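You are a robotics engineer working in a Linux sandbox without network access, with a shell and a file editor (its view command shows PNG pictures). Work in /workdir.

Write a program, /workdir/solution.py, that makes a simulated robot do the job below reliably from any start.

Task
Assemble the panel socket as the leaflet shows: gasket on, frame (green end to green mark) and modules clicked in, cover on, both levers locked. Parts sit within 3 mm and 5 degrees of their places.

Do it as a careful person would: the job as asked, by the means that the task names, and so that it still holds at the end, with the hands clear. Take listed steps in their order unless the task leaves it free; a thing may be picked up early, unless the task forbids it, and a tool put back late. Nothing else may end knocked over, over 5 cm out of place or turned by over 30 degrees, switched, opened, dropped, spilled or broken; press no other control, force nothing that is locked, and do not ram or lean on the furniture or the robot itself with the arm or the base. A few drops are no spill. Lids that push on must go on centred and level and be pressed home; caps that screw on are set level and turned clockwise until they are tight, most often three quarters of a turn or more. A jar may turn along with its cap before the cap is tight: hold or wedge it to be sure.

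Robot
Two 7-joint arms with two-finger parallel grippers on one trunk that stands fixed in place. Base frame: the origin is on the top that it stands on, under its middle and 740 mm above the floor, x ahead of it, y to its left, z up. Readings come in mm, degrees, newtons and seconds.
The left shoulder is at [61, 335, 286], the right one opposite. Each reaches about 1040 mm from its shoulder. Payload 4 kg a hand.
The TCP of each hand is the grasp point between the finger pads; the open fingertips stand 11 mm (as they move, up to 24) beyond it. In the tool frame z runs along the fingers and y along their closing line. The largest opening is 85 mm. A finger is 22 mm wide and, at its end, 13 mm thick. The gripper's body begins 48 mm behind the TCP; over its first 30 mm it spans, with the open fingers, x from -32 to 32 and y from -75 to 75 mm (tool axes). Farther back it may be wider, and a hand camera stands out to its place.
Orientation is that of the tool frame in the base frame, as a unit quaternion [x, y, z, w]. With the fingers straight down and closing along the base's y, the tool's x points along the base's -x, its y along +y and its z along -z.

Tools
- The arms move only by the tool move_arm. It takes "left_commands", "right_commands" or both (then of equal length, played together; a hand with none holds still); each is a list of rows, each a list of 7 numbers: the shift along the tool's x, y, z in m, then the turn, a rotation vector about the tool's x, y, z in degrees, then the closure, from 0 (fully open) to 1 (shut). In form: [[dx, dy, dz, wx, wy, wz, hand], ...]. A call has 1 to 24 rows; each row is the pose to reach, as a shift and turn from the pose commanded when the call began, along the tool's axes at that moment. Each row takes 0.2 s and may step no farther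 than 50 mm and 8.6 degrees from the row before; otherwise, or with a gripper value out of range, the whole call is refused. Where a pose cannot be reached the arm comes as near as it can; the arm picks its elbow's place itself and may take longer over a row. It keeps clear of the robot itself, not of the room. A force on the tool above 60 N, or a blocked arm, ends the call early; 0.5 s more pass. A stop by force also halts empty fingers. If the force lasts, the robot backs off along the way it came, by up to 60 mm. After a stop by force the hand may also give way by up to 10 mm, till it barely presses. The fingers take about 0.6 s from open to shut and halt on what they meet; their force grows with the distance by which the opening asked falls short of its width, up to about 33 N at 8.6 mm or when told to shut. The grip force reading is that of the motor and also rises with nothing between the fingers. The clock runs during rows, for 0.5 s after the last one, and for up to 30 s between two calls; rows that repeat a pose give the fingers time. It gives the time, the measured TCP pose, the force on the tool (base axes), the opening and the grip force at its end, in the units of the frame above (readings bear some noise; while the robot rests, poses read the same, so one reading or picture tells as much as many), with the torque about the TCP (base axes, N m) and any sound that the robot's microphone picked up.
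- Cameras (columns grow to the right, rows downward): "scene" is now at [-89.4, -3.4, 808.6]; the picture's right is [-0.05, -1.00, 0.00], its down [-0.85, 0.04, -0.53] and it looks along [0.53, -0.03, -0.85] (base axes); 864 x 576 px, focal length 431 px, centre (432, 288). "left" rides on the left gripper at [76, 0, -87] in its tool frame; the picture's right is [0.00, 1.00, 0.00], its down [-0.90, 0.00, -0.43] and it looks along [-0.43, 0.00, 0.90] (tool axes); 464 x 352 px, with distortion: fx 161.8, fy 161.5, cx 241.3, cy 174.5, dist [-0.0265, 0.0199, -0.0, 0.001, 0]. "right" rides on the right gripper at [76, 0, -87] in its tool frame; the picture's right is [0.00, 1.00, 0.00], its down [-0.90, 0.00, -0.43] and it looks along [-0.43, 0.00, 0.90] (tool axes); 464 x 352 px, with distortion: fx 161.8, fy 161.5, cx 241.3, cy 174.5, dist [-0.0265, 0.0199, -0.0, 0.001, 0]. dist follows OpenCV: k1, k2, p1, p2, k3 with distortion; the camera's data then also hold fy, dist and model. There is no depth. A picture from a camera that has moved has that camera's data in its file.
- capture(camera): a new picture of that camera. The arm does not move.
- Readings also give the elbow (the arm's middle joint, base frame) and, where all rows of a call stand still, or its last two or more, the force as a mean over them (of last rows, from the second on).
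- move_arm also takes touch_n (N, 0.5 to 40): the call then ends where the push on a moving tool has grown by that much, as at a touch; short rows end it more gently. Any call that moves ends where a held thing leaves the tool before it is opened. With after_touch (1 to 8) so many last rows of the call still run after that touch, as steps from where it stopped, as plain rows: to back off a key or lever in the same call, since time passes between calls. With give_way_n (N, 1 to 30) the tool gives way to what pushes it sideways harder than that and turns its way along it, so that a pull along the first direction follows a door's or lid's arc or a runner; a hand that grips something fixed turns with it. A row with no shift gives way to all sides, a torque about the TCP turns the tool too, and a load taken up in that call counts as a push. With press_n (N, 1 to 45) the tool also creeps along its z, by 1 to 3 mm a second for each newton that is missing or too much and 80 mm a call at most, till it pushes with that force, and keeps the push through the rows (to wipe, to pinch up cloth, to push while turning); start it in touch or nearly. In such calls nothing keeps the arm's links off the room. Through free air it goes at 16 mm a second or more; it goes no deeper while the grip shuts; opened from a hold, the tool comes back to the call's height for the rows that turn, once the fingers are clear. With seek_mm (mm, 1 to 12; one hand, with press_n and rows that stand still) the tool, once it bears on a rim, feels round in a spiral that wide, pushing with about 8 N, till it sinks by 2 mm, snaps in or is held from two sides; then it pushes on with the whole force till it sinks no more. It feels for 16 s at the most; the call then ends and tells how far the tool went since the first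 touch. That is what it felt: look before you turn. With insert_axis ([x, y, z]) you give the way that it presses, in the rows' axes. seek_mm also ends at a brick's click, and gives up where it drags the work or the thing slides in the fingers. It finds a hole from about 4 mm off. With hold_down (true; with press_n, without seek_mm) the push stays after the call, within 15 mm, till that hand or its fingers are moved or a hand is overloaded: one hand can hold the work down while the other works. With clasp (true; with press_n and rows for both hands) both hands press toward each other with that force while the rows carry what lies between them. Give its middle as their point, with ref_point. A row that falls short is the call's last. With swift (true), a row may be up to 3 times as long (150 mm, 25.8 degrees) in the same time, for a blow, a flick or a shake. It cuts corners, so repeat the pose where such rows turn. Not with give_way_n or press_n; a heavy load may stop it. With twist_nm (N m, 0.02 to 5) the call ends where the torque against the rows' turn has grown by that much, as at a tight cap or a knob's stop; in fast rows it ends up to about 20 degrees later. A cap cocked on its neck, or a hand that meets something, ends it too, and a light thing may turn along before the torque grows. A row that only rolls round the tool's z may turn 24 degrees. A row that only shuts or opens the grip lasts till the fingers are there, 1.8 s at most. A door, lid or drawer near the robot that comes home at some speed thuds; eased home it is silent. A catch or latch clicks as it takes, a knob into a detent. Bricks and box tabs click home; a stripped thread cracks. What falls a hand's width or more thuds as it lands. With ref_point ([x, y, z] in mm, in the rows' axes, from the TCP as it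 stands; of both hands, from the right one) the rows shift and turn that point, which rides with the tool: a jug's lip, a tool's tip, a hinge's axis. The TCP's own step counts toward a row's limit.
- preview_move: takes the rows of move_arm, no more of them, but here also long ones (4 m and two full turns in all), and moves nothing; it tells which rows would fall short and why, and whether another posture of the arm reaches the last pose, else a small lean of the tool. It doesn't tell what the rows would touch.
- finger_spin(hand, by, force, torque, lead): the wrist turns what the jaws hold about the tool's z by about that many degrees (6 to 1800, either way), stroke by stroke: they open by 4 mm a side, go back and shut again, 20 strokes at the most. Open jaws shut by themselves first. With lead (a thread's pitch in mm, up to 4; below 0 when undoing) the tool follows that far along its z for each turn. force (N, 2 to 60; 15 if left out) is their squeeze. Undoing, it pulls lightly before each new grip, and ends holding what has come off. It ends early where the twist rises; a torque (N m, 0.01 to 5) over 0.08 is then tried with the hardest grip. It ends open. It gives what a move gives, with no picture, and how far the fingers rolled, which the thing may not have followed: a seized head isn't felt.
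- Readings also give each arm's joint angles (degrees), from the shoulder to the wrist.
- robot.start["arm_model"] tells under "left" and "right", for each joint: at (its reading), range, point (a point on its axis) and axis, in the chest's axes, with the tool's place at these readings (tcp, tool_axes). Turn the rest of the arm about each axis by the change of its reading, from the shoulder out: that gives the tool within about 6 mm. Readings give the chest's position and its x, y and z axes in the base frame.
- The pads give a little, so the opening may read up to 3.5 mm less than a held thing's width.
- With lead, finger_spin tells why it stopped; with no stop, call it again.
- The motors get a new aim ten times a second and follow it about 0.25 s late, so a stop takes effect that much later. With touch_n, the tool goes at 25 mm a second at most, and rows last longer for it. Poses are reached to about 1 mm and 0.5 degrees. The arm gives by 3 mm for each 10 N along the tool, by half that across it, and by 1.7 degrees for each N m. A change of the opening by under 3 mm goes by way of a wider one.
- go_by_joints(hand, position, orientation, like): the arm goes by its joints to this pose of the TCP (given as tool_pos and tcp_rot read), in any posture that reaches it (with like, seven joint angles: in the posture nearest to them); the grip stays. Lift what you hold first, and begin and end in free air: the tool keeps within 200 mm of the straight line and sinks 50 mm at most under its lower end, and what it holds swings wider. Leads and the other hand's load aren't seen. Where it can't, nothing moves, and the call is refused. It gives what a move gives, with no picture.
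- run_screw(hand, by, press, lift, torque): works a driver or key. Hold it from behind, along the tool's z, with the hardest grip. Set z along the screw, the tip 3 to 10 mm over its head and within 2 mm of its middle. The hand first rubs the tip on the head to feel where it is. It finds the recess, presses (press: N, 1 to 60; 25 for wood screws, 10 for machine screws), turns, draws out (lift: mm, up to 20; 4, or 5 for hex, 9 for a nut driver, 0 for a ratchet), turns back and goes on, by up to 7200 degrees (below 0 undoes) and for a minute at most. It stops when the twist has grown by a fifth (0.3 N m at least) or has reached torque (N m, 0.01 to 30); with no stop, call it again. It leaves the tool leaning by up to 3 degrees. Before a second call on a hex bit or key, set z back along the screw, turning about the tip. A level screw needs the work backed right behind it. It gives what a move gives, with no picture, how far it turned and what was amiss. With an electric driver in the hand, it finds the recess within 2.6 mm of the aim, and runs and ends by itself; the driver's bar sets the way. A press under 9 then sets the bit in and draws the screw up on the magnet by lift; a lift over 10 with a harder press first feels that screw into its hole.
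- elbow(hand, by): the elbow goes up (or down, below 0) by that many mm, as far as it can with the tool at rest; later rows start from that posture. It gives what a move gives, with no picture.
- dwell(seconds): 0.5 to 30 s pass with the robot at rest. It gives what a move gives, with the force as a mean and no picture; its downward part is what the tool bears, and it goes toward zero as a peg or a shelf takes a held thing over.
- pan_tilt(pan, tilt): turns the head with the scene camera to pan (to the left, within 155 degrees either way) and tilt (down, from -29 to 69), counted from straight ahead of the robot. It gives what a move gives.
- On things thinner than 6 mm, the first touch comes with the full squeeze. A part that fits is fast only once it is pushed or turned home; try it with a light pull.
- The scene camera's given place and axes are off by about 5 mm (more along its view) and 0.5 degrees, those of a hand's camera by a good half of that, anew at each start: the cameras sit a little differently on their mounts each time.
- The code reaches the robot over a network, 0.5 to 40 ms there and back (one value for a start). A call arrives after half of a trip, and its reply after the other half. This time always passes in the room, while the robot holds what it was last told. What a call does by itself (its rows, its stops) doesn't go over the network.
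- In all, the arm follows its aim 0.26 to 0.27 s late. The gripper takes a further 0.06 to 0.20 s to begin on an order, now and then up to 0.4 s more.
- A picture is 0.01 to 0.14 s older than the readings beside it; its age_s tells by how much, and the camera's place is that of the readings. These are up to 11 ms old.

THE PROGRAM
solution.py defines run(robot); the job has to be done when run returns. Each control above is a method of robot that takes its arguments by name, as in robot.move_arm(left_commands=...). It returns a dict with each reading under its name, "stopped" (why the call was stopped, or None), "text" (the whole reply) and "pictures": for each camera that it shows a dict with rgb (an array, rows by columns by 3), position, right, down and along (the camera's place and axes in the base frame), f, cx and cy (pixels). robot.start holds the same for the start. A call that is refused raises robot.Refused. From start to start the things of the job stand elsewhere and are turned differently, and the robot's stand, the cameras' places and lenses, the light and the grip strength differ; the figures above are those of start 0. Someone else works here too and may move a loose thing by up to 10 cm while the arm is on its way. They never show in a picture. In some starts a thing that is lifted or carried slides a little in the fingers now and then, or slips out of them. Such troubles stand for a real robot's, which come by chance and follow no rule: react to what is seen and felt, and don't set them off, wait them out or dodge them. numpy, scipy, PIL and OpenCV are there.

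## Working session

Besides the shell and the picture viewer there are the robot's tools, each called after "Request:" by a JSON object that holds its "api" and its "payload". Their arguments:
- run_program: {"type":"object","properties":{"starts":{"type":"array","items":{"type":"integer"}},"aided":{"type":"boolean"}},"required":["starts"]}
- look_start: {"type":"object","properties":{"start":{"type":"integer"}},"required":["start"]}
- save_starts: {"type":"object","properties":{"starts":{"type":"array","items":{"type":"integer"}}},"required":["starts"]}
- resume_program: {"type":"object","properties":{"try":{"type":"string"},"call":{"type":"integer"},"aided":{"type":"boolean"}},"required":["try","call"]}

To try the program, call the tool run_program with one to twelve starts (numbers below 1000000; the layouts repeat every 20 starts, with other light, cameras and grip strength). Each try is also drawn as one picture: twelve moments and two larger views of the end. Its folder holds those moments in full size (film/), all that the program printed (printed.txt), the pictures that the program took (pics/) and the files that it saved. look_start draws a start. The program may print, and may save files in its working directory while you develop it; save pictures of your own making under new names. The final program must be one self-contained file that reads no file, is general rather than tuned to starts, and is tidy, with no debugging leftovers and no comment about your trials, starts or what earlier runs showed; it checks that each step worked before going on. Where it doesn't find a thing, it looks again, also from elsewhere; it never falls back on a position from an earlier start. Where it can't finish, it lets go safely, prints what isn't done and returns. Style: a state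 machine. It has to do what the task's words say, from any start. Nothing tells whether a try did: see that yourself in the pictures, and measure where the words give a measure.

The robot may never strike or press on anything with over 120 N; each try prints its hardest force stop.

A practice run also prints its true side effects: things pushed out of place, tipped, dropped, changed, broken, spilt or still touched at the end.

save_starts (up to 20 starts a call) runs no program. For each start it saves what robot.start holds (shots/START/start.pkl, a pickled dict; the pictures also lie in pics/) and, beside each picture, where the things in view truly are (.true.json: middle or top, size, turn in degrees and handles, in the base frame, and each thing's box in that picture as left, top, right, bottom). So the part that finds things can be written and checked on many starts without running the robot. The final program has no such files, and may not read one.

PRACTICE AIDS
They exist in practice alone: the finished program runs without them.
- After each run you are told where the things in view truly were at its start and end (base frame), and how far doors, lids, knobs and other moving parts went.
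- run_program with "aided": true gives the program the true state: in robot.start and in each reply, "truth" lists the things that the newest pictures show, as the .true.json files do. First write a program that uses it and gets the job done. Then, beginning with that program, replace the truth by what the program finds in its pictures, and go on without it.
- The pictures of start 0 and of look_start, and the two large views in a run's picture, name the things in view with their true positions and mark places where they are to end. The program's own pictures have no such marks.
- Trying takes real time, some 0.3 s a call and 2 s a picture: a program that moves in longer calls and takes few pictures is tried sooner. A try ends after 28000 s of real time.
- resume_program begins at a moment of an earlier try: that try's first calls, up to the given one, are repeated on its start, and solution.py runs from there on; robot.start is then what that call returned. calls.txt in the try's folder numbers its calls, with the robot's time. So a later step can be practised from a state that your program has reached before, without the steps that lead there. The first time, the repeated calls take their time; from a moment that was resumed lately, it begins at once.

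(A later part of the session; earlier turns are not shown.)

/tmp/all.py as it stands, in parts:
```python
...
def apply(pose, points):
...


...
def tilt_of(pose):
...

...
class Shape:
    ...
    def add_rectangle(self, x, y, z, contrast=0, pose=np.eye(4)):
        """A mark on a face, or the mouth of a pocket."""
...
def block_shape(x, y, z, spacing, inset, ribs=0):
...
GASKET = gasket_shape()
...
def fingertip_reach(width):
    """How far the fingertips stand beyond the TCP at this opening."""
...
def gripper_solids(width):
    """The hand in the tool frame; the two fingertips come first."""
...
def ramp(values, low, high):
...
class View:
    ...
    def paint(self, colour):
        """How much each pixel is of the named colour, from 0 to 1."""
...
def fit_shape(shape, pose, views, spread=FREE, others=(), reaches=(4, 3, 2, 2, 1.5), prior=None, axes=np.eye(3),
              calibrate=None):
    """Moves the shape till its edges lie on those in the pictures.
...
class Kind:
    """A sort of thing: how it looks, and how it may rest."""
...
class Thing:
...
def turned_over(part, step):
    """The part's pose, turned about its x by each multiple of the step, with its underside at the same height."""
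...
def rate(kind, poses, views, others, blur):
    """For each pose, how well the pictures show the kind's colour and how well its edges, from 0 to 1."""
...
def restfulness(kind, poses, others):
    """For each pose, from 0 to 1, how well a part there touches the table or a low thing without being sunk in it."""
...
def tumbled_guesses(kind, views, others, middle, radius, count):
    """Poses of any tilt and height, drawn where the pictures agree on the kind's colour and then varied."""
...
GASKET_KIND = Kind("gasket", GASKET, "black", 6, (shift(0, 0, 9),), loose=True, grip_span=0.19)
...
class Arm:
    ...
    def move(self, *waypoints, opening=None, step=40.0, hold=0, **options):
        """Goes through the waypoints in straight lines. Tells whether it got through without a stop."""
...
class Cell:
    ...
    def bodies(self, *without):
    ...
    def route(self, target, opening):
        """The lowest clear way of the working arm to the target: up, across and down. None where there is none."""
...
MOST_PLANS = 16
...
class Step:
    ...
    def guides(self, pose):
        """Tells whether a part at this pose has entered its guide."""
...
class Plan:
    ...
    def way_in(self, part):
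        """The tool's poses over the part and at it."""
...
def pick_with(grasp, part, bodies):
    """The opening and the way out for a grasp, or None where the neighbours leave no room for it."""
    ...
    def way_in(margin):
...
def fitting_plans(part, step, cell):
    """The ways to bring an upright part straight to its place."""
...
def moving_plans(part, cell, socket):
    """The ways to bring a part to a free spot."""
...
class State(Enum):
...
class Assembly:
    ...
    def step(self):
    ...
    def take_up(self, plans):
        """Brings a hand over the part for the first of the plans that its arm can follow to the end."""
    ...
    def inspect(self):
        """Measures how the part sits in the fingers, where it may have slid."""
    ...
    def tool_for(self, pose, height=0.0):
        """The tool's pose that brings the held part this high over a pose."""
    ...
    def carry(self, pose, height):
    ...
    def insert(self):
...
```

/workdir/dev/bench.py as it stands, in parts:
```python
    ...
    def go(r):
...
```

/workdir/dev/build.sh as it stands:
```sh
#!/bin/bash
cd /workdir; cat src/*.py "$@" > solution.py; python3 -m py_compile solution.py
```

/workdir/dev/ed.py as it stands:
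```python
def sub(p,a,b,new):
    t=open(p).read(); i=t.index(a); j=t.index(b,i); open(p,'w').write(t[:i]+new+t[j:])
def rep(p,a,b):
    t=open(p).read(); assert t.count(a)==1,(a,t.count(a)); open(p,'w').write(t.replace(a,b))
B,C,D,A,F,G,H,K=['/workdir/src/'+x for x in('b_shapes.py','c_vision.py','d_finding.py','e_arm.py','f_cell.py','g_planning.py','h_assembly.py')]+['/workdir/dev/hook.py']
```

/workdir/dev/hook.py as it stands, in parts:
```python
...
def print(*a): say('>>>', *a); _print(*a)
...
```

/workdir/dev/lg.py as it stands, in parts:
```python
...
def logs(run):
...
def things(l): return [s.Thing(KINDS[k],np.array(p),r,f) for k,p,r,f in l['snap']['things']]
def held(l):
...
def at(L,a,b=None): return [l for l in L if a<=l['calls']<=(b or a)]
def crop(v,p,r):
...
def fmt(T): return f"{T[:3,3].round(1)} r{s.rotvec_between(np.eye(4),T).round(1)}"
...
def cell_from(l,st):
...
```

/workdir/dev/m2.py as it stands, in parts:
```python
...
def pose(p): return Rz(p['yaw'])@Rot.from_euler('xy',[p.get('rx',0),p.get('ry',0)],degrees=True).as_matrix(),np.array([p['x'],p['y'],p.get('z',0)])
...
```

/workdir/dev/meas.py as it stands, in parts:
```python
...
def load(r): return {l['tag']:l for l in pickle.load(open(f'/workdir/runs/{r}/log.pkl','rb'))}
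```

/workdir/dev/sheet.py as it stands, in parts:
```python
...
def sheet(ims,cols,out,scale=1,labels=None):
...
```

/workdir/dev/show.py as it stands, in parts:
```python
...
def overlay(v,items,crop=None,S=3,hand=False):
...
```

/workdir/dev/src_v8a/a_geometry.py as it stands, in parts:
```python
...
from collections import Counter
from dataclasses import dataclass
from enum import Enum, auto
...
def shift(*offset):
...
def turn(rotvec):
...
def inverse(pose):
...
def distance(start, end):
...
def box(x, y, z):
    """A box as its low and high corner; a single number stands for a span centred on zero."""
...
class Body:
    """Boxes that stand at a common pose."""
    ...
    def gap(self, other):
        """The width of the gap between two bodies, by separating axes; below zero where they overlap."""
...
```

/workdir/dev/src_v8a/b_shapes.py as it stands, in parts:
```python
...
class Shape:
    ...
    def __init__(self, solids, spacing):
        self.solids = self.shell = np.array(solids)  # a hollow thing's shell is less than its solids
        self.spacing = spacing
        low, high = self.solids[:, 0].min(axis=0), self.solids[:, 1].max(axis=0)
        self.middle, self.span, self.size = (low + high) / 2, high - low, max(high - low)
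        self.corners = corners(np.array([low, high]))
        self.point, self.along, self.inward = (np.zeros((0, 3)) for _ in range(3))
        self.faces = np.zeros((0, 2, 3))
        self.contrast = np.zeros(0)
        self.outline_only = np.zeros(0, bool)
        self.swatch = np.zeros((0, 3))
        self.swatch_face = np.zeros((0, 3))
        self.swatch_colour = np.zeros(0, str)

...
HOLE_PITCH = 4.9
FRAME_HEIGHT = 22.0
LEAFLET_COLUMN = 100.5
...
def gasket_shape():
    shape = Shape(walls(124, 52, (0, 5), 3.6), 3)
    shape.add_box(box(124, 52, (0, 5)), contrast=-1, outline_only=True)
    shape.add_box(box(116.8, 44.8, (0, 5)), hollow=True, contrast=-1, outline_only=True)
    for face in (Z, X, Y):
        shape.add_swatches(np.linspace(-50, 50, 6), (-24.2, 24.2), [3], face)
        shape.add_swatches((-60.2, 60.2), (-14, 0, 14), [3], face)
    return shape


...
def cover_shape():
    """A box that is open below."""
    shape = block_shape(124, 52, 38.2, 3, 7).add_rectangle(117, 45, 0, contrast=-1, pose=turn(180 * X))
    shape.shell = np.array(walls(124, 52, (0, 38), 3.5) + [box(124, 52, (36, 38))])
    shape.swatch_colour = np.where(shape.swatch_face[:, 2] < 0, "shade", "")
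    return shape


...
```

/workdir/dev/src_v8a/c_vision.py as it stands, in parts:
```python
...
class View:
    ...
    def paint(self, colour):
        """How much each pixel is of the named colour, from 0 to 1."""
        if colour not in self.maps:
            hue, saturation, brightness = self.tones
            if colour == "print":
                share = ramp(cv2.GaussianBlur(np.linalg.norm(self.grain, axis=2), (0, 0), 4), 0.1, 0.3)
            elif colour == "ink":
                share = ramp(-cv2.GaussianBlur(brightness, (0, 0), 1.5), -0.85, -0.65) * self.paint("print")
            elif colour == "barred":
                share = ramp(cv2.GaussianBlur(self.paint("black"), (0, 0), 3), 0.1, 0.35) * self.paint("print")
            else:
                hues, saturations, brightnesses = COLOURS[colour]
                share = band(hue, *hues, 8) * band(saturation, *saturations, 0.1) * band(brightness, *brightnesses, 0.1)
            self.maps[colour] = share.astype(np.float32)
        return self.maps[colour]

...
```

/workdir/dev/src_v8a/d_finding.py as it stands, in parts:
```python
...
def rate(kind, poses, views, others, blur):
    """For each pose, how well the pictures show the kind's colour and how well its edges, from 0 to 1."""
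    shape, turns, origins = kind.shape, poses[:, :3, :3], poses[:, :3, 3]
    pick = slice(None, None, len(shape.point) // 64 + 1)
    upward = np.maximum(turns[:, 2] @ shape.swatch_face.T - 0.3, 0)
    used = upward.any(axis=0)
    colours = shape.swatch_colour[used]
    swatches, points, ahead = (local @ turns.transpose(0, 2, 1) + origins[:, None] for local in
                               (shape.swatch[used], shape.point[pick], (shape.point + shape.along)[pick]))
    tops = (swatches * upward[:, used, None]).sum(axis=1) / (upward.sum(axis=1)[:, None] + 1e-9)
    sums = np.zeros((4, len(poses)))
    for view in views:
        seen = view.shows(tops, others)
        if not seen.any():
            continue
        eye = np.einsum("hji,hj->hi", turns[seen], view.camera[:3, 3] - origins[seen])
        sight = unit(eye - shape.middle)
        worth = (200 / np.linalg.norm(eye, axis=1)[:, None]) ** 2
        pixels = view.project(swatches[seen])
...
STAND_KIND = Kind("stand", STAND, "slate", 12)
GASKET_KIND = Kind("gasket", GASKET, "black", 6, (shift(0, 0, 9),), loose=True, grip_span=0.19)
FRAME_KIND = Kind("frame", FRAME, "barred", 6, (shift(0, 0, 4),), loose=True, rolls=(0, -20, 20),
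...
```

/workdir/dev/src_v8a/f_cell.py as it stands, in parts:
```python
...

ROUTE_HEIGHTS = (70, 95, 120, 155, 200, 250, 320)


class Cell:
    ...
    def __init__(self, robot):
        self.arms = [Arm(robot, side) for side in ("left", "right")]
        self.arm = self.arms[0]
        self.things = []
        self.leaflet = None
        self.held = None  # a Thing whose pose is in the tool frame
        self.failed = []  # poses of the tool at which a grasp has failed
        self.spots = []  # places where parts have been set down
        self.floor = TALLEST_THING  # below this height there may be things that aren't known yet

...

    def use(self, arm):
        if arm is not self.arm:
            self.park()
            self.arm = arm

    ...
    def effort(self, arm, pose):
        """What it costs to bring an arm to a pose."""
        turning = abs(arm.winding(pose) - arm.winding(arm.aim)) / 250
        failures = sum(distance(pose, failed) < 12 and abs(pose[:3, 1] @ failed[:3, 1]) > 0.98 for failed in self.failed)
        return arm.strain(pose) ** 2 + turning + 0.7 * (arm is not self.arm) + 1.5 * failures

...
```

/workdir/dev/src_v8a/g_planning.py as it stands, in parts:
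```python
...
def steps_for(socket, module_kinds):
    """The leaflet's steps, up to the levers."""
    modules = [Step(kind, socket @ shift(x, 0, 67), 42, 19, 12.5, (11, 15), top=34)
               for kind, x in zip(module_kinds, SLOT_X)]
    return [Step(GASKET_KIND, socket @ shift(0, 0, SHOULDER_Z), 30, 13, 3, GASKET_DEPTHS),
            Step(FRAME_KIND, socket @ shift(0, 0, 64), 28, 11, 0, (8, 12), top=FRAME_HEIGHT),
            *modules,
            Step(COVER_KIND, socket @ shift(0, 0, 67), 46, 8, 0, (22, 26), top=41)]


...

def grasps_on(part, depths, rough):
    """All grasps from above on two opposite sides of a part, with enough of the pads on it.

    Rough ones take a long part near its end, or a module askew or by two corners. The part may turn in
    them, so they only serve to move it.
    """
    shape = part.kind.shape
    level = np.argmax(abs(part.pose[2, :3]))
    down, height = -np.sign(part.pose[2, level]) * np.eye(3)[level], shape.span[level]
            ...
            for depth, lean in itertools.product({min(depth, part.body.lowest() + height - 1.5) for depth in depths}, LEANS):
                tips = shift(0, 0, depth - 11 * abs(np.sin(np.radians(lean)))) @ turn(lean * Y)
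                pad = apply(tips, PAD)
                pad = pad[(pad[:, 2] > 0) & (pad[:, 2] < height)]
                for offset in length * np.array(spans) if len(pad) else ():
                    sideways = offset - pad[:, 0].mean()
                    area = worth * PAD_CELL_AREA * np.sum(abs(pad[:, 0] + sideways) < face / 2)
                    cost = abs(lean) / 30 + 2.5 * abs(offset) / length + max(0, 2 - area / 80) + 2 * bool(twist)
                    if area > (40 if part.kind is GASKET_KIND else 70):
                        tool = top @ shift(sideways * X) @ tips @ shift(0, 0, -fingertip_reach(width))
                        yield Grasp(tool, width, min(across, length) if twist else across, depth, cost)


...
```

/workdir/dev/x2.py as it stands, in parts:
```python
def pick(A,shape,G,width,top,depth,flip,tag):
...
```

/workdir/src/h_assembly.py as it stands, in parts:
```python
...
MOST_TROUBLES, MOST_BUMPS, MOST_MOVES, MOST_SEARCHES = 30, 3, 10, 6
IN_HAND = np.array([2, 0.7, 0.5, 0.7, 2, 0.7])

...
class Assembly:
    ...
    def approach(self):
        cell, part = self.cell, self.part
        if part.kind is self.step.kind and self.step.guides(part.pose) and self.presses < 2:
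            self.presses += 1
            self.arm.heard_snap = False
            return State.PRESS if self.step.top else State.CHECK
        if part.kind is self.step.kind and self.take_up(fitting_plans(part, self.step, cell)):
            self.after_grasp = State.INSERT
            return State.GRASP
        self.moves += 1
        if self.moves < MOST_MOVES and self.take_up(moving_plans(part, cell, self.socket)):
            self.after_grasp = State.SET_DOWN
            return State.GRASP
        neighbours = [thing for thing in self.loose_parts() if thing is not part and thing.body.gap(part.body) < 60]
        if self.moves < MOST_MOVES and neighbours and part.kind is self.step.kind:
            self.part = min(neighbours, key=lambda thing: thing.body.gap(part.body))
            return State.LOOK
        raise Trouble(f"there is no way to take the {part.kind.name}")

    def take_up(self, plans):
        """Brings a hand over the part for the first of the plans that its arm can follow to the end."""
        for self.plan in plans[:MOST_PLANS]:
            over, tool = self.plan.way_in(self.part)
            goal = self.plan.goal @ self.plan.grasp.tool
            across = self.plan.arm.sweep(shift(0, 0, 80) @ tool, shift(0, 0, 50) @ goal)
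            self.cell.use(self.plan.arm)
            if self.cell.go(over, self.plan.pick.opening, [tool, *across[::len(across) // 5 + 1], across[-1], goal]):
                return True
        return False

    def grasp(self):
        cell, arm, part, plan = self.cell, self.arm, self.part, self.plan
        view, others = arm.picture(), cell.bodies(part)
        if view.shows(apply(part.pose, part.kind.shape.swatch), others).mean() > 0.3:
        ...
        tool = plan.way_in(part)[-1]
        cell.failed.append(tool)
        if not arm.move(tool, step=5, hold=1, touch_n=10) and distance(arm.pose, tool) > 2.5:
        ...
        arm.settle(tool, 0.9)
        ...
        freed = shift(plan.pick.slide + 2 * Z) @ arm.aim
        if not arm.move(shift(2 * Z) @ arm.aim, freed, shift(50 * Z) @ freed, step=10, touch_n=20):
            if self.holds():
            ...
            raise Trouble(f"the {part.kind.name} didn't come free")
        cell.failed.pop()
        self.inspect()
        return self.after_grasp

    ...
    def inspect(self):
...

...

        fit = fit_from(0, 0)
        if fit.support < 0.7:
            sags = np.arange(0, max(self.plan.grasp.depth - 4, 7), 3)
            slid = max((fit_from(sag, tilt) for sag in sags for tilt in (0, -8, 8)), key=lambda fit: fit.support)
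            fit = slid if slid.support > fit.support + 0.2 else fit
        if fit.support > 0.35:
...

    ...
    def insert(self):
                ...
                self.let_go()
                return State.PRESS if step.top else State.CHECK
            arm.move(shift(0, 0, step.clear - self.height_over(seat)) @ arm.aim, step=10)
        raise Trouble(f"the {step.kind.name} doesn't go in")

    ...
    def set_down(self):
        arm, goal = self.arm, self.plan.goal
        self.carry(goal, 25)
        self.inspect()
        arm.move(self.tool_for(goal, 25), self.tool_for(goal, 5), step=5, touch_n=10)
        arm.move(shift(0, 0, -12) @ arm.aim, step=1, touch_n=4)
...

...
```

```bash
cd /workdir; cat dev/bench.py; cat > /tmp/e.py <<'EOF'
import sys; sys.path.insert(0,'/workdir/dev')
from ed import *
rep(H,'''        if fit.support < 0.7:
            sags''','''        if not held.kind.is_module:  # too little of a module shows between the fingers to tell how far it hangs out
            sags''')
rep(H,"slid.support > fit.support + 0.2","slid.support > fit.support + 0.12")
rep(H,"        cell.failed.pop()\n","")
rep(H,"cell.failed.append(tool)","cell.tried.append(tool)")
rep(F,"        self.failed = []  # poses of the tool at which a grasp has failed","        self.tried = []  # poses of the tool at which a grasp has been tried")
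rep(F,"failures = sum(distance(pose, failed) < 12 and abs(pose[:3, 1] @ failed[:3, 1]) > 0.98 for failed in self.failed)","repeats = sum(distance(pose, tried) < 12 and abs(pose[:3, 1] @ tried[:3, 1]) > 0.98 for tried in self.tried)")
rep(F,"1.5 * failures","1.5 * repeats")
rep(B,'''        self.spacing = spacing
''','''        self.pins = []  # boxes that stand out from it, which the fingers have to keep off
        self.spacing = spacing
''')
rep(B,'''    """A box that is open below."""
    shape = block_shape(124, 52, 38.2, 3, 7).add_rectangle(117, 45, 0, contrast=-1, pose=turn(180 * X))
''','''    """A box that is open below, with pins for the levers."""
    shape = block_shape(124, 52, 38.2, 3, 7, ribs=COVER_HEIGHT - 38.2)
    shape.add_rectangle(117, 45, 0, contrast=-1, pose=turn(180 * X))
    shape.pins = [box((end * 37, end * 43), 64, (7, 13)) for end in (-1, 1)]
''')
rep(B,"FRAME_HEIGHT = 22.0","FRAME_HEIGHT, COVER_HEIGHT = 22.0, 41.0")
rep(G,"46, 8, 0, (22, 26), top=41)]","46, 8, 0, (25, 29), top=COVER_HEIGHT)]")
rep(G,'''                    if area > (40 if part.kind is GASKET_KIND else 70):
                        tool = top @ shift(sideways * X) @ tips @ shift(0, 0, -fingertip_reach(width))
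                        yield''','''                    tool = top @ shift(sideways * X) @ tips @ shift(0, 0, -fingertip_reach(width))
                    if area > (40 if part.kind is GASKET_KIND else 70) and clear_of_pins(shape, tool, width):
                        yield''')
rep(G,'''def grasps_on(''','''def clear_of_pins(shape, tool, width):
    return not shape.pins or Body(np.array(shape.pins), np.eye(4)).gap(Body(gripper_solids(width), tool)) > 1


def grasps_on(''')
rep(F,'''    def use(self, arm):''','''    def when_lifted(self, part, arm, tool, width):
        """The cell as it will be when an arm has taken the part with the tool at this pose, and lifted it."""
        later = copy(self)
        later.things = [thing for thing in self.things if thing is not part]
        later.held = Thing(part.kind, inverse(tool) @ part.pose)
        later.arm = copy(arm)
        later.arm.aim, later.arm.width = shift(0, 0, LIFT) @ tool, width
        return later

    def use(self, arm):''')
rep(F,"ROUTE_HEIGHTS = (70, 95, 120, 155, 200, 250, 320)","ROUTE_HEIGHTS = (70, 95, 120, 155, 200, 250, 320)\nLIFT = 50.0")
rep('/workdir/src/a_geometry.py',"from dataclasses","from copy import copy\nfrom dataclasses")
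sub(H,"    def take_up(self, plans):","    def grasp(self):",'''    def take_up(self, plans, height):
        """Brings a hand over the part for the first plan that has a way on, to that height over its goal."""
        for self.plan in plans[:MOST_PLANS]:
            arm, grasp = self.plan.arm, self.plan.grasp
            over, tool = self.plan.way_in(self.part)
            goal = self.plan.goal @ grasp.tool
            way_on = self.cell.when_lifted(self.part, arm, tool, grasp.width).route(shift(0, 0, height) @ goal, 0)
            if way_on:
                self.cell.use(arm)
                if self.cell.go(over, self.plan.pick.opening, [tool, *way_on[::len(way_on) // 9 + 1], goal]):
                    return True
        return False

''')
rep(H,'''        if part.kind is self.step.kind and self.take_up(fitting_plans(part, self.step, cell)):''','''        if due and self.take_up(fitting_plans(part, step, cell), step.clear - step.release):''')
rep(H,'''        cell, part = self.cell, self.part
        if part.kind is self.step.kind and self.step.guides(part.pose) and self.presses < 2:''','''        cell, part, step = self.cell, self.part, self.step
        due = part.kind is step.kind
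        if due and step.guides(part.pose) and self.presses < 2:''')
rep(H,"            return State.PRESS if self.step.top else State.CHECK\n        if due","            return State.PRESS if step.top else State.CHECK\n        if due")
rep(H,"self.take_up(moving_plans(part, cell, self.socket)):","self.take_up(moving_plans(part, cell, self.socket), OVER_SPOT):")
rep(H,"and neighbours and part.kind is self.step.kind:","and neighbours and due:")
rep(H,'''        self.carry(goal, 25)
        self.inspect()
        arm.move(self.tool_for(goal, 25),''','''        self.carry(goal, OVER_SPOT)
        self.inspect()
        arm.move(self.tool_for(goal, OVER_SPOT),''')
rep(H,"IN_HAND =","OVER_SPOT = 25.0\nIN_HAND =")
rep(H,"shift(50 * Z) @ freed","shift(LIFT * Z) @ freed")
EOF
python3 /tmp/e.py; bash dev/build.sh; grep -n "failed" src/*.py dev/hook.py
```

```text
"""bench.py MODE [filter] : MODE = survey | look | search"""
from lg import *
import glob, itertools, os
from multiprocessing import Pool
NAME={'gasket':'gasket','cover':'cover','frame':'frame'}
def truths(ls,kind):
    w=kind.name.split()[0]; out=[]
    for l in ls:
        for t in l['truth']:
            if w in t['name'] and (w!='socket') and not any(np.linalg.norm(np.subtract(t['centre'],u['centre']))<3 for u in out): out.append(t)
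    return out
def judge(th,T):
    if not T: return 99,'n/a'
    t=min(T,key=lambda t:np.linalg.norm(th.middle-t['centre'])); d=th.middle-t['centre']
    ax=lambda a:min(a%90,90-a%90)
    return np.linalg.norm(d),f"{th.rating:.2f} d{np.linalg.norm(d):.1f} t{s.tilt_of(th.pose):.0f}/{t.get('tilt')}"
def groups(L,tag):
    out=[]
    for k,g in itertools.groupby(L,key=lambda l:(l['tag'],l['snap']['floor'],l['snap']['part'],l['snap']['left'],len(l['snap']['things']))):
        if k[0]==tag: out.append(list(g))
    return out
def survey(run):
    L=logs(run); G=groups(L,'survey')[0]; V=[l['view'] for l in G]; T=things(G[0]); out=[]; t0=time.time()
    for kind in (s.BOARD_KIND,s.STAND_KIND,s.FRAME_KIND,s.COVER_KIND,s.GASKET_KIND,*s.MODULE_KINDS):
        n=2 if kind.colour=='white' else 1
        F=s.find(kind,V,[s.ROBOT]+[t.body for t in T],s.apply(T[0].pose,60*s.Y),480,4*n); TT=truths(G,kind)
        for f in F[:n]:
            d,txt=judge(f,TT); bad=d>5 or f.rating<.3
            if bad or f.rating<.45: out.append(('!!' if bad else '')+kind.name[:3]+' '+txt)
        if len(F)<n: out.append('!!'+kind.name[:3]+' none')
        if len(F)>n and F[n].rating>.2: out.append(kind.name[:3]+' rival '+judge(F[n],TT)[1])
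        T+=[f for f in F[:n] if f.rating>(.3 if kind.loose else .15)]
    return [f'{run} {time.time()-t0:.0f}s '+' | '.join(out)]
def look(run):
    L=logs(run); out=[]; ds=[]; seen=[]; t0=time.time()
    for G in groups(L,'look'):
        G=G[:2]; T=things(G[0]); i=G[0]['snap']['part']
        if i is None or len(G)<2: continue
        p=T[i]; TT=truths(G,p.kind)
        if any(k is p.kind and np.linalg.norm(m-p.middle)<2 for k,m in seen): continue
        seen.append((p.kind,p.middle))
        F=s.find(p.kind,[l['view'] for l in G],[s.ROBOT]+[t.body for t in T if t is not p],p.middle,float(os.environ.get('RAD',25)),int(os.environ.get('CNT',3)),[p.pose])
        d,txt=judge(F[0],TT) if F else (99,'none'); ds.append(d)
        if d>3 or F[0].rating<.5: out.append(f"{run} {G[0]['calls']} {p.kind.name} {txt}")
    return out+[f'{run} n{len(ds)} med{np.median(ds):.2f} {time.time()-t0:.0f}s']
def lost_kind(G):
    T=things(G[0]); order=[s.GASKET_KIND,s.FRAME_KIND]+[{k.colour[0]:k for k in s.MODULE_KINDS}[x] for x in 'owbwpy']+[s.COVER_KIND]
    return order[9-G[0]['snap']['left']]
def search(run):
    L=logs(run); out=[]
    for G in groups(L,'search'):
        if G[0]['snap']['floor']<100: continue
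        G=G[:6]; kind=lost_kind(G); T=things(G[0]); V=[l['view'] for l in G]; O=[s.ROBOT]+[t.body for t in T]
        if os.environ.get('KIND','') not in kind.name: continue
        TT=[t for t in truths(G,kind) if not any(x.kind is kind and np.linalg.norm(x.middle-t['centre'])<8 for x in T)]
        if not TT: continue
        wide=np.ptp([l['tool'][:2,3] for l in G],axis=0).max()>400
        mid,rad=(s.apply(T[0].pose,60*s.Y),480) if wide else (np.array(TT[-1]['centre'])+[40,-30,0],170)
        t0=time.time(); g=s.tumbled_guesses(kind,V,O,mid,rad,10); t1=time.time(); F=s.find(kind,V,O,mid,rad,8,g)
        J=[judge(f,TT) for f in F[:3]]; ok='  ' if J and J[0][0]<4 else ' ?' if any(j[0]<8 for j in J) else '!!'
        out.append(f"{ok} {run[4:]} {G[0]['calls']} {'W' if wide else ' '} {kind.name[:6]} z{TT[-1]['centre'][2]:.0f} {t1-t0:.0f}+{time.time()-t1:.0f}s "+' | '.join(j[1] for j in J[:2]))
    return out
if __name__=='__main__':
    runs=[f.split('/')[-2] for f in sorted(glob.glob('/workdir/runs/0[2-9]*/log.pkl'))]
    import re
    runs=[r for r in runs if re.search(sys.argv[2],r)]
    def go(r):
        try: return globals()[sys.argv[1]](r+'/../'+r if 0 else r)
        except Exception as e:
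            import traceback; return [r+' '+traceback.format_exc()[-300:]]
    with Pool(2,maxtasksperchild=1) as p:
        for o in p.imap(go,runs):
            for x in o: print(x,flush=True)
```

```bash
cd /workdir/dev; export OMP_NUM_THREADS=1; time KIND=gasket python3 bench.py search '026|028_start4[28]|030' 2>&1 | cut -c1-150
```

```text
Still running in the background as job /tmp/bash_jobs.1000/a0932c0a42d6 (pid 3229).
```

```bash
cat /tmp/bash_jobs.1000/a0932c0a42d6/stdout /tmp/bash_jobs.1000/a0932c0a42d6/stderr; cat /tmp/bash_jobs.1000/a0932c0a42d6/rc; ps aux | grep bench | head
```

```text
   start27 123   gasket z12 25+10s 0.86 d1.1 t11/11 | 0.31 d183.4 t58/11
   start29 138   gasket z39 25+12s 0.74 d0.8 t22/22 | 0.30 d119.0 t83/22
   start31 117   gasket z17 29+5s 0.89 d0.7 t0/0 | 0.20 d258.6 t45/0
   start42 235   gasket z75 30+19s 0.45 d3.6 t5/8 | 0.00 d108.5 t22/8
!! start42 300   gasket z72 29+18s 0.18 d20.5 t0/33 | 0.16 d36.0 t90/33
!! start42 363 W gasket z72 36+12s 0.49 d66.8 t75/33 | 0.42 d35.8 t90/33
!! start42 430   gasket z72 31+26s 0.20 d20.7 t0/33 | 0.19 d62.7 t95/33
!! start42 492 W gasket z72 20+17s 0.35 d44.0 t115/33 | 0.24 d58.0 t61/33
!! start42 546   gasket z72 24+13s 0.22 d23.4 t0/33 | 0.22 d34.8 t90/33
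 ? start42 624   gasket z71 36+12s 0.25 d27.7 t0/27 | 0.23 d4.6 t23/27
!! start42 687 W gasket z71 44+13s 0.53 d21.9 t0/27 | 0.48 d64.7 t76/27
!! start42 754   gasket z71 24+15s 0.17 d34.1 t89/27 | 0.15 d30.9 t0/27
!! start42 815 W gasket z71 33+12s 0.10 d197.4 t19/27 | 0.07 d84.6 t65/27
!! start42 873   gasket z71 26+12s 0.32 d21.5 t4/27 | 0.08 d60.7 t90/27
!! start42 939 W gasket z71 27+15s 0.48 d77.1 t74/27 | 0.36 d68.1 t108/27
   start48 155   gasket z17 27+12s 0.82 d0.7 t0/0 | 0.35 d164.8 t96/0
   start48 218   gasket z16 29+21s 0.89 d0.9 t13/167 | 0.27 d206.9 t8/167
!! start60 121   gasket z41 33+17s 0.25 d86.5 t92/79 | 0.18 d72.8 t84/79
!! start60 172 W gasket z41 30+13s 0.48 d67.9 t95/79 | 0.28 d82.5 t86/79
!! start60 240   gasket z41 23+14s 0.27 d74.6 t3/79 | 0.19 d35.6 t90/79
!! start60 305 W gasket z41 27+18s 0.28 d81.1 t8/79 | 0.10 d71.8 t124/79
!! start60 376   gasket z41 32+13s 0.17 d34.1 t94/79 | 0.11 d64.9 t0/79
!! start60 442 W gasket z41 39+11s 0.28 d331.2 t6/79 | 0.06 d117.0 t113/79
   start61 142   gasket z65 27+15s 0.49 d1.1 t0/0 | 0.09 d47.6 t90/0
   start62 151   gasket z74 37+19s 0.59 d1.0 t14/13 | 0.00 d80.8 t0/13
   start64 173   gasket z34 26+14s 0.45 d0.4 t25/25 | 0.13 d128.1 t83/25
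   start65 143   gasket z17 27+6s 0.71 d0.9 t0/0 | 0.17 d221.1 t74/0

real	10m55.833s
user	13m31.533s
sys	6m59.990s
0
agent     3287  0.0  0.0   4320  2628 ?        S    19:02   0:00 grep bench
```

```bash
cd /workdir; export OMP_NUM_THREADS=1; cat > /tmp/a.py <<'EOF'
import sys; sys.path.insert(0,'/workdir/dev')
from lg import *
ims=[]
for run,cs in (('030_start60',(121,129)),('028_start42',(300,308,624,632))):
  L=logs(run)
  for c in cs:
    l=min(L,key=lambda l:abs(l['calls']-c)); v=l['view']; x0,y0,x1,y1=crop(v,things(l)[0].middle+[0,0,20],75)
    up=lambda a:cv2.resize(a[y0:y1,x0:x1],None,fx=2,fy=2,interpolation=cv2.INTER_CUBIC)
    ims+=[up(v.rgb),up(v.paint('black')*255)]
    h,sa,b=v.tones
    print(c,np.percentile(b[y0:y1,x0:x1],[1,5,10,20]))
sheet(ims,4,'/tmp/v.png')
EOF
python3 /tmp/a.py
```

```text
121 [0.1 0.2 0.2 0.3]
129 [0.1 0.2 0.2 0.4]
300 [0.1 0.2 0.2 0.4]
308 [0.1 0.1 0.2 0.3]
624 [0.1 0.2 0.2 0.4]
632 [0.1 0.1 0.2 0.3]
```

View /tmp/v.png

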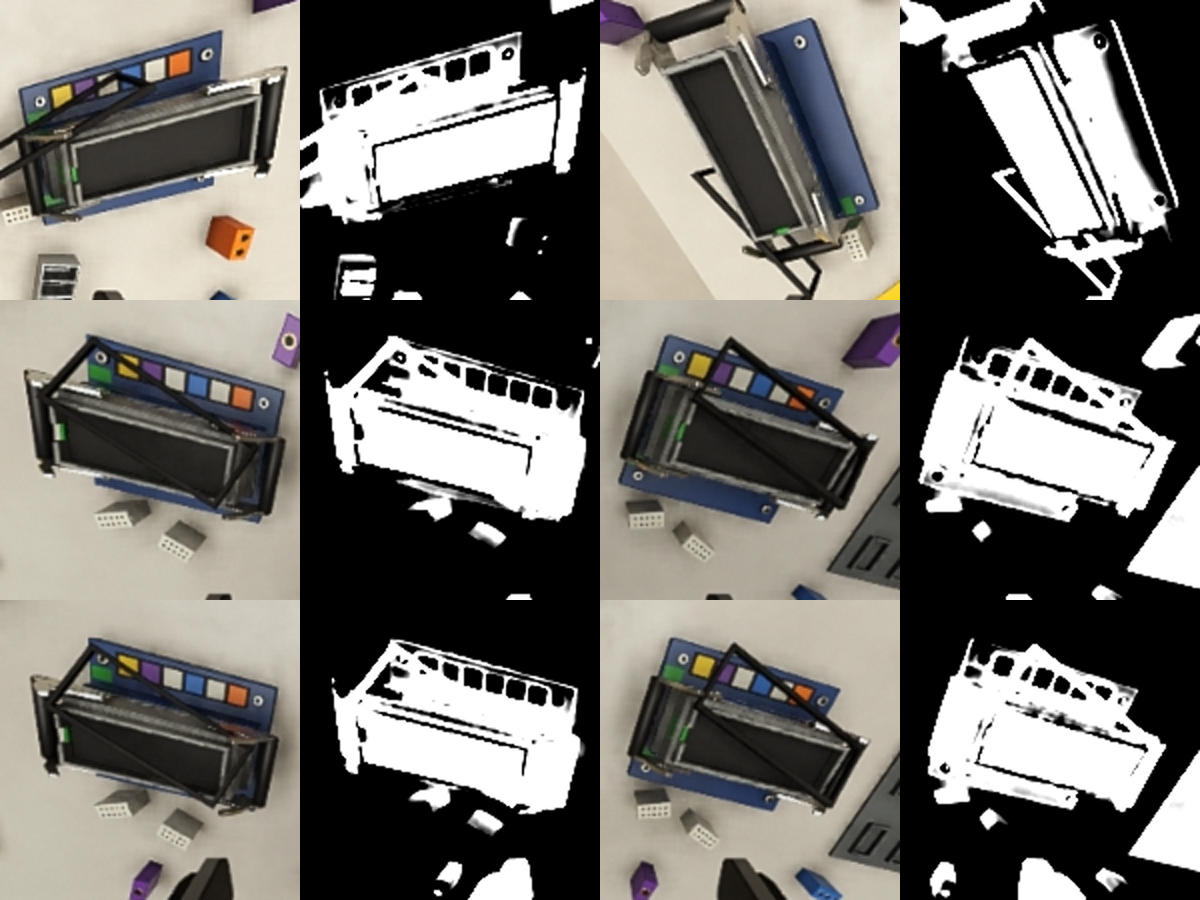

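```bash
cd /workdir; export OMP_NUM_THREADS=1; cat > /tmp/a.py <<'EOF'
import sys; sys.path.insert(0,'/workdir/dev')
from lg import *
ims=[]
for run,cs in (('030_start60',(121,129,176)),('028_start42',(300,308,632)),('030_start61',(142,150))):
  L=logs(run)
  for c in cs:
    l=min(L,key=lambda l:abs(l['calls']-c)); v=l['view']; x0,y0,x1,y1=crop(v,things(l)[0].middle+[0,0,20],75)
    up=lambda a:cv2.resize(a[y0:y1,x0:x1],None,fx=2,fy=2,interpolation=cv2.INTER_CUBIC)
    h,sa,b=v.tones
    around=cv2.morphologyEx(b,cv2.MORPH_CLOSE,np.ones((7,7)))
    m=s.ramp(1-b/around,0.1,0.35)*s.ramp(-b,-.6,-.5)
    m2=s.ramp(1-b/around,0.1,0.35)*s.ramp(-b,-0.2-.35*around,-0.1-.3*around)
    ims+=[up(v.rgb),up(m2*255)]
sheet(ims,4,'/tmp/v.png')
EOF
python3 /tmp/a.py
```

```text
(no output)
```

View /tmp/v.png

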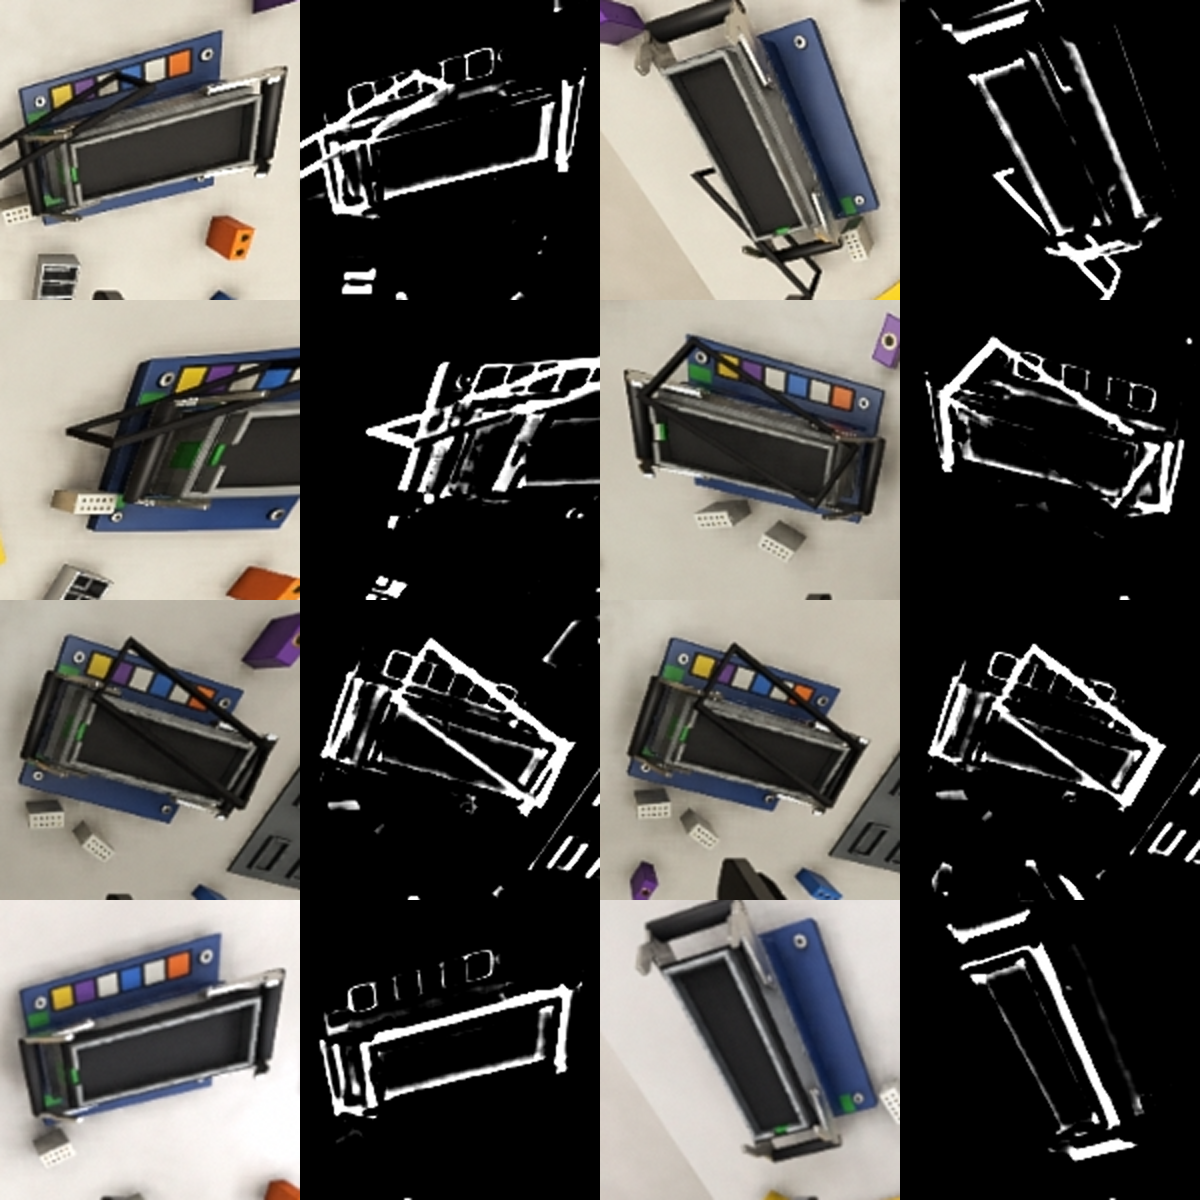

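```bash
cd /workdir; cat > /tmp/e.py <<'EOF'
import sys; sys.path.insert(0,'/workdir/dev')
from ed import *
rep(C,'''            elif colour == "barred":''','''            elif colour == "cord":  # thin, and darker than what lies on both sides
                beside = cv2.morphologyEx(brightness, cv2.MORPH_CLOSE, np.ones((9, 9))) + 1e-3
                share = ramp(1 - brightness / beside, 0.1, 0.35) * ramp(0.35 * beside - brightness, -0.2, -0.1)
                share = np.minimum(1.3 * cv2.GaussianBlur(share, (0, 0), 1), 1)
            elif colour == "barred":''')
rep(D,'Kind("gasket", GASKET, "black"','Kind("gasket", GASKET, "cord"')
rep('/workdir/dev/bench.py',"        if G[0]['snap']['floor']<100: continue\n","        if G[0]['snap']['floor']<100 or os.environ.get('CALLS') and str(G[0]['calls']) not in os.environ['CALLS'].split(','): continue\n")
rep('/workdir/dev/bench.py',"        G=G[:2]; T=things(G[0]); i=G[0]['snap']['part']\n        if i is None or len(G)<2: continue","        G=G[:2]; T=things(G[0]); i=G[0]['snap']['part']\n        if i is None or len(G)<2 or os.environ.get('KIND','') not in T[i].kind.name: continue")
rep('/workdir/dev/bench.py',"float(os.environ.get('RAD',25)),int(os.environ.get('CNT',3))","float(os.environ.get('RAD',120)),int(os.environ.get('CNT',4))")
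EOF
python3 /tmp/e.py; cd dev; export OMP_NUM_THREADS=1 MALLOC_TRIM_THRESHOLD_=2000000000 MALLOC_MMAP_THRESHOLD_=2000000000; time CALLS=235,300,363,624,754,121,172,240,376,142,151,173,138,218 KIND=gasket timeout 560 python3 bench.py search '026_start29|028_start4[28]|030' 2>&1 | cut -c1-150
```

```text
   start29 138   gasket z39 34+10s 0.71 d0.9 t22/22 | 0.04 d228.4 t95/22
   start42 235   gasket z75 36+19s 0.36 d3.2 t12/8 | 0.00 d83.8 t0/8
 ? start42 300   gasket z72 25+7s 0.19 d4.7 t30/33 | 0.02 d54.6 t29/33
!! start42 363 W gasket z72 20+5s 0.36 d41.8 t92/33 | 0.34 d35.4 t88/33
 ? start42 624   gasket z71 21+8s 0.19 d5.9 t155/27 | 0.12 d43.7 t97/27
 ? start42 754   gasket z71 24+10s 0.14 d5.2 t26/27 | 0.00 d83.8 t3/27
   start48 218   gasket z16 31+9s 0.76 d0.9 t13/167 | 0.10 d209.3 t130/167
 ? start60 121   gasket z41 32+11s 0.22 d7.7 t100/79 | 0.01 d26.1 t90/79
!! start60 172 W gasket z41 30+11s 0.39 d22.5 t80/79 | 0.04 d75.2 t0/79
 ? start60 240   gasket z41 27+13s 0.21 d4.0 t80/79 | 0.06 d19.3 t82/79
 ? start60 376   gasket z41 30+11s 0.11 d4.1 t90/79 | 0.08 d20.7 t79/79
   start61 142   gasket z65 26+14s 0.45 d1.3 t0/0 | 0.00 d55.4 t0/0
   start62 151   gasket z74 27+22s 0.46 d0.9 t14/13 | 0.00 d64.7 t44/13
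   start64 173   gasket z34 32+6s 0.34 d0.4 t155/25 | 0.06 d221.2 t80/25
real	5m31.900s
user	6m38.129s
sys	3m29.326s
```

```bash
cd /workdir; export OMP_NUM_THREADS=1; cat > /tmp/a.py <<'EOF'
import sys; sys.path.insert(0,'/workdir/dev')
from lg import *
L=logs('030_start60'); G=at(L,117,137); T=things(G[0]); O=[s.ROBOT]+[t.body for t in T]; V=[l['view'] for l in G]; k=s.GASKET_KIND
true=np.array([523,-13,41.])
g=s.tumbled_guesses(k,V,O,true+[40,-30,0],170,10)
def rep(p,V,tag):
    f=s.fit_shape(k.shape,p,V,s.FREE/3,O,reaches=(3,2,2,1.5)); col=s.rate(k,f.pose[None],V,O,.8)[0][0]; gap=min(s.Body(k.shape.shell,f.pose).gap(b) for b in O)
    print(tag,(s.apply(p,k.shape.middle)-true).round(),'->',(s.apply(f.pose,k.shape.middle)-true).round(1),f't{s.tilt_of(f.pose):.0f} sup{f.support:.2f} enc{f.enclosure:.2f} col{col:.2f} gap{gap:.1f} rest{s.restfulness(k,f.pose[None],O)[0]:.2f}'); return f
F=[rep(p,V,'g') for p in g[:5]]
best=max(F,key=lambda f:f.support)
V2=[l['view'] for l in at(L,138,161)]
f=s.fit_shape(k.shape,best.pose,V+V2,s.FREE,[],reaches=(6,4,3,3,2,2,1.5)); f2=rep(f.pose,V2,'near'); rep(f.pose,V,'far')
np.save('/tmp/g60.npy',f.pose)
sheet([overlay(v,[(k.shape,f.pose)],crop(v,true,70),3) for v in V[:3]+V2[:3]],3,'/tmp/v.png')
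EOF
python3 /tmp/a.py
```

```text
g [-3. -6.  6.] -> [-3.1 -6.7  2.1] t100 sup0.45 enc0.58 col0.85 gap-3.0 rest1.00
g [-2.  5. 16.] -> [-2.1  5.  13.3] t104 sup0.33 enc0.47 col0.00 gap-4.6 rest1.00
g [13.  3.  5.] -> [11.5  2.3  1.2] t80 sup0.34 enc0.27 col0.73 gap-5.3 rest0.67
g [15.  6. 15.] -> [15.1  4.7 12.5] t100 sup0.27 enc0.34 col0.59 gap-1.1 rest1.00
g [17.  6. 19.] -> [16.7  6.  17.8] t80 sup0.23 enc0.07 col0.75 gap0.9 rest1.00
near [-0.  0. -1.] -> [-0.1 -0.1 -0.9] t101 sup0.71 enc1.00 col0.00 gap-2.2 rest1.00
far [-0.  0. -1.] -> [-0.1  0.4 -1. ] t101 sup0.74 enc1.00 col0.00 gap-2.0 rest1.00
```

View /tmp/v.png

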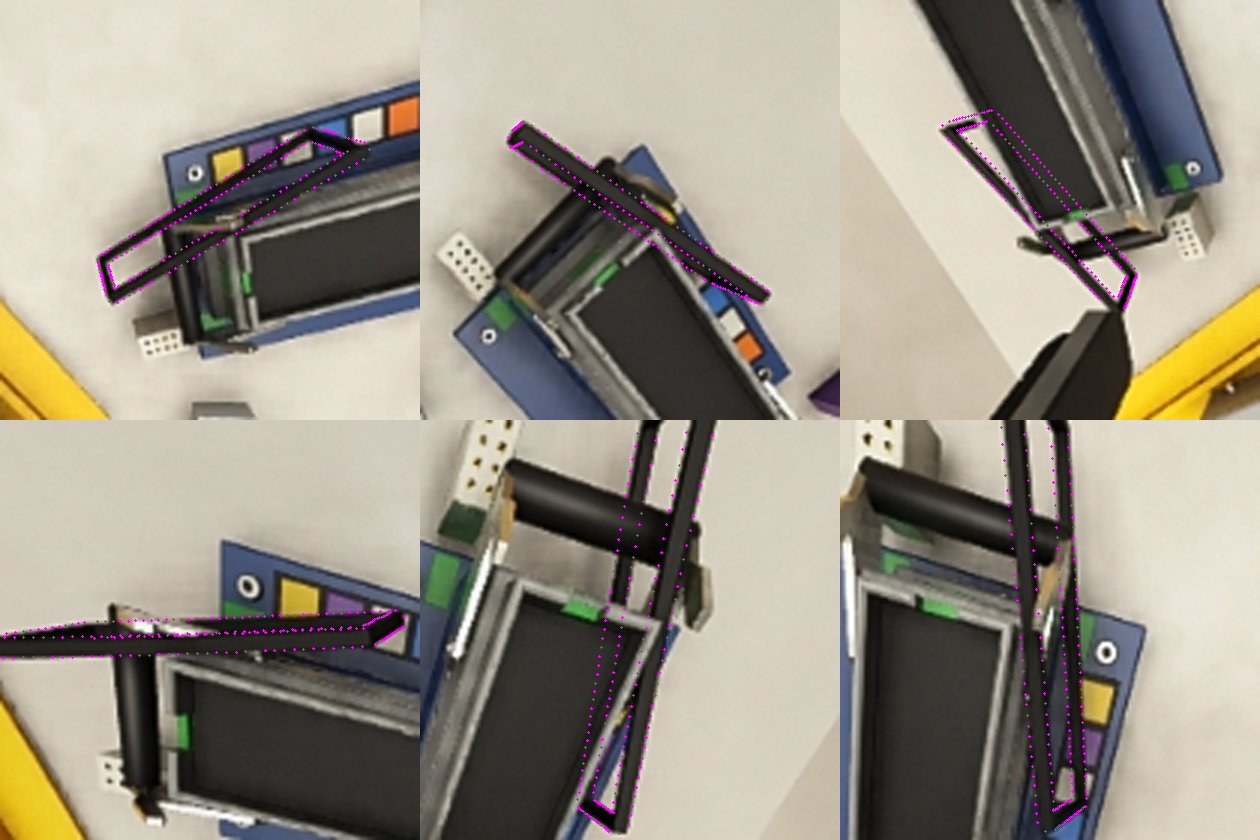

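```bash
cd /workdir; cat > /tmp/e.py <<'EOF'
import sys; sys.path.insert(0,'/workdir/dev')
from ed import *
rep(D,'''    tops = (swatches * upward[:, used, None]).sum(axis=1) / (upward.sum(axis=1)[:, None] + 1e-9)
''','''    prominence = upward[:, used, None] * np.exp(swatches[..., 2:] / 8)
    tops = (swatches * prominence).sum(axis=1) / (prominence.sum(axis=1) + 1e-9)
''')
rep(B,"    for face in (Z, X, Y):","    for face in (Z, -Z, Y, -Y, X):")
EOF
python3 /tmp/e.py; cd dev; export OMP_NUM_THREADS=1; cat > /tmp/a.py <<'EOF'
import sys; sys.path.insert(0,'/workdir/dev')
from lg import *
L=logs('030_start60'); G=at(L,117,137); cell=cell_from(G[-1],60); cell.leaflet=cell.things[1]; cell.floor=0
part=s.Thing(s.GASKET_KIND,np.load('/tmp/g60.npy')); part.pose=max(s.turned_over(part,180),key=lambda w:w[2,2]); cell.things.append(part)
print(fmt(s.inverse(cell.things[0].pose)@part.pose))
Gs=list(s.grasps_on(part,s.GASKET_DEPTHS,True)); print(len(Gs),set(g.width for g in Gs),sum(s.pick_with(g,part,cell.bodies(part)) is not None for g in Gs))
for p in s.moving_plans(part,cell,cell.things[0])[:5]: print(p.cost,p.pick,fmt(part.pose@p.grasp.tool))
EOF
python3 /tmp/a.py; time CALLS=300,624,121,172,240,376,142,151,173,138 KIND=gasket timeout 500 python3 bench.py search '026_start29|028_start42|030' 2>&1 | cut -c1-150
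```

```text
[ 60.  -26.8  39.6] r[ -16.8  106.4 -128.7]
198 {np.float64(5.0)} 0
   start29 138   gasket z39 35+8s 0.72 d0.9 t158/22 | 0.09 d99.9 t73/22
   start42 300   gasket z72 31+5s 0.21 d3.1 t29/33 | 0.04 d92.3 t107/33
   start42 624   gasket z71 26+10s 0.19 d3.4 t23/27 | 0.06 d85.4 t97/27
!! start60 121   gasket z41 21+8s 0.05 d9.5 t90/79 | 0.04 d61.2 t101/79
   start60 172 W gasket z41 29+10s 0.56 d2.5 t98/79 | 0.04 d75.2 t0/79
 ? start60 240   gasket z41 27+17s 0.26 d6.5 t71/79 | 0.04 d35.0 t16/79
   start60 376   gasket z41 28+15s 0.55 d0.7 t79/79 | 0.01 d111.1 t89/79
   start61 142   gasket z65 33+9s 0.45 d1.3 t180/0 | 0.03 d91.8 t67/0
   start62 151   gasket z74 36+13s 0.46 d0.9 t166/13 | 0.03 d77.5 t56/13
!! start64 173   gasket z34 25+6s 0.07 d14.4 t11/25 | 0.07 d229.2 t82/25
real	4m10.189s
user	4m44.976s
sys	2m49.145s
```

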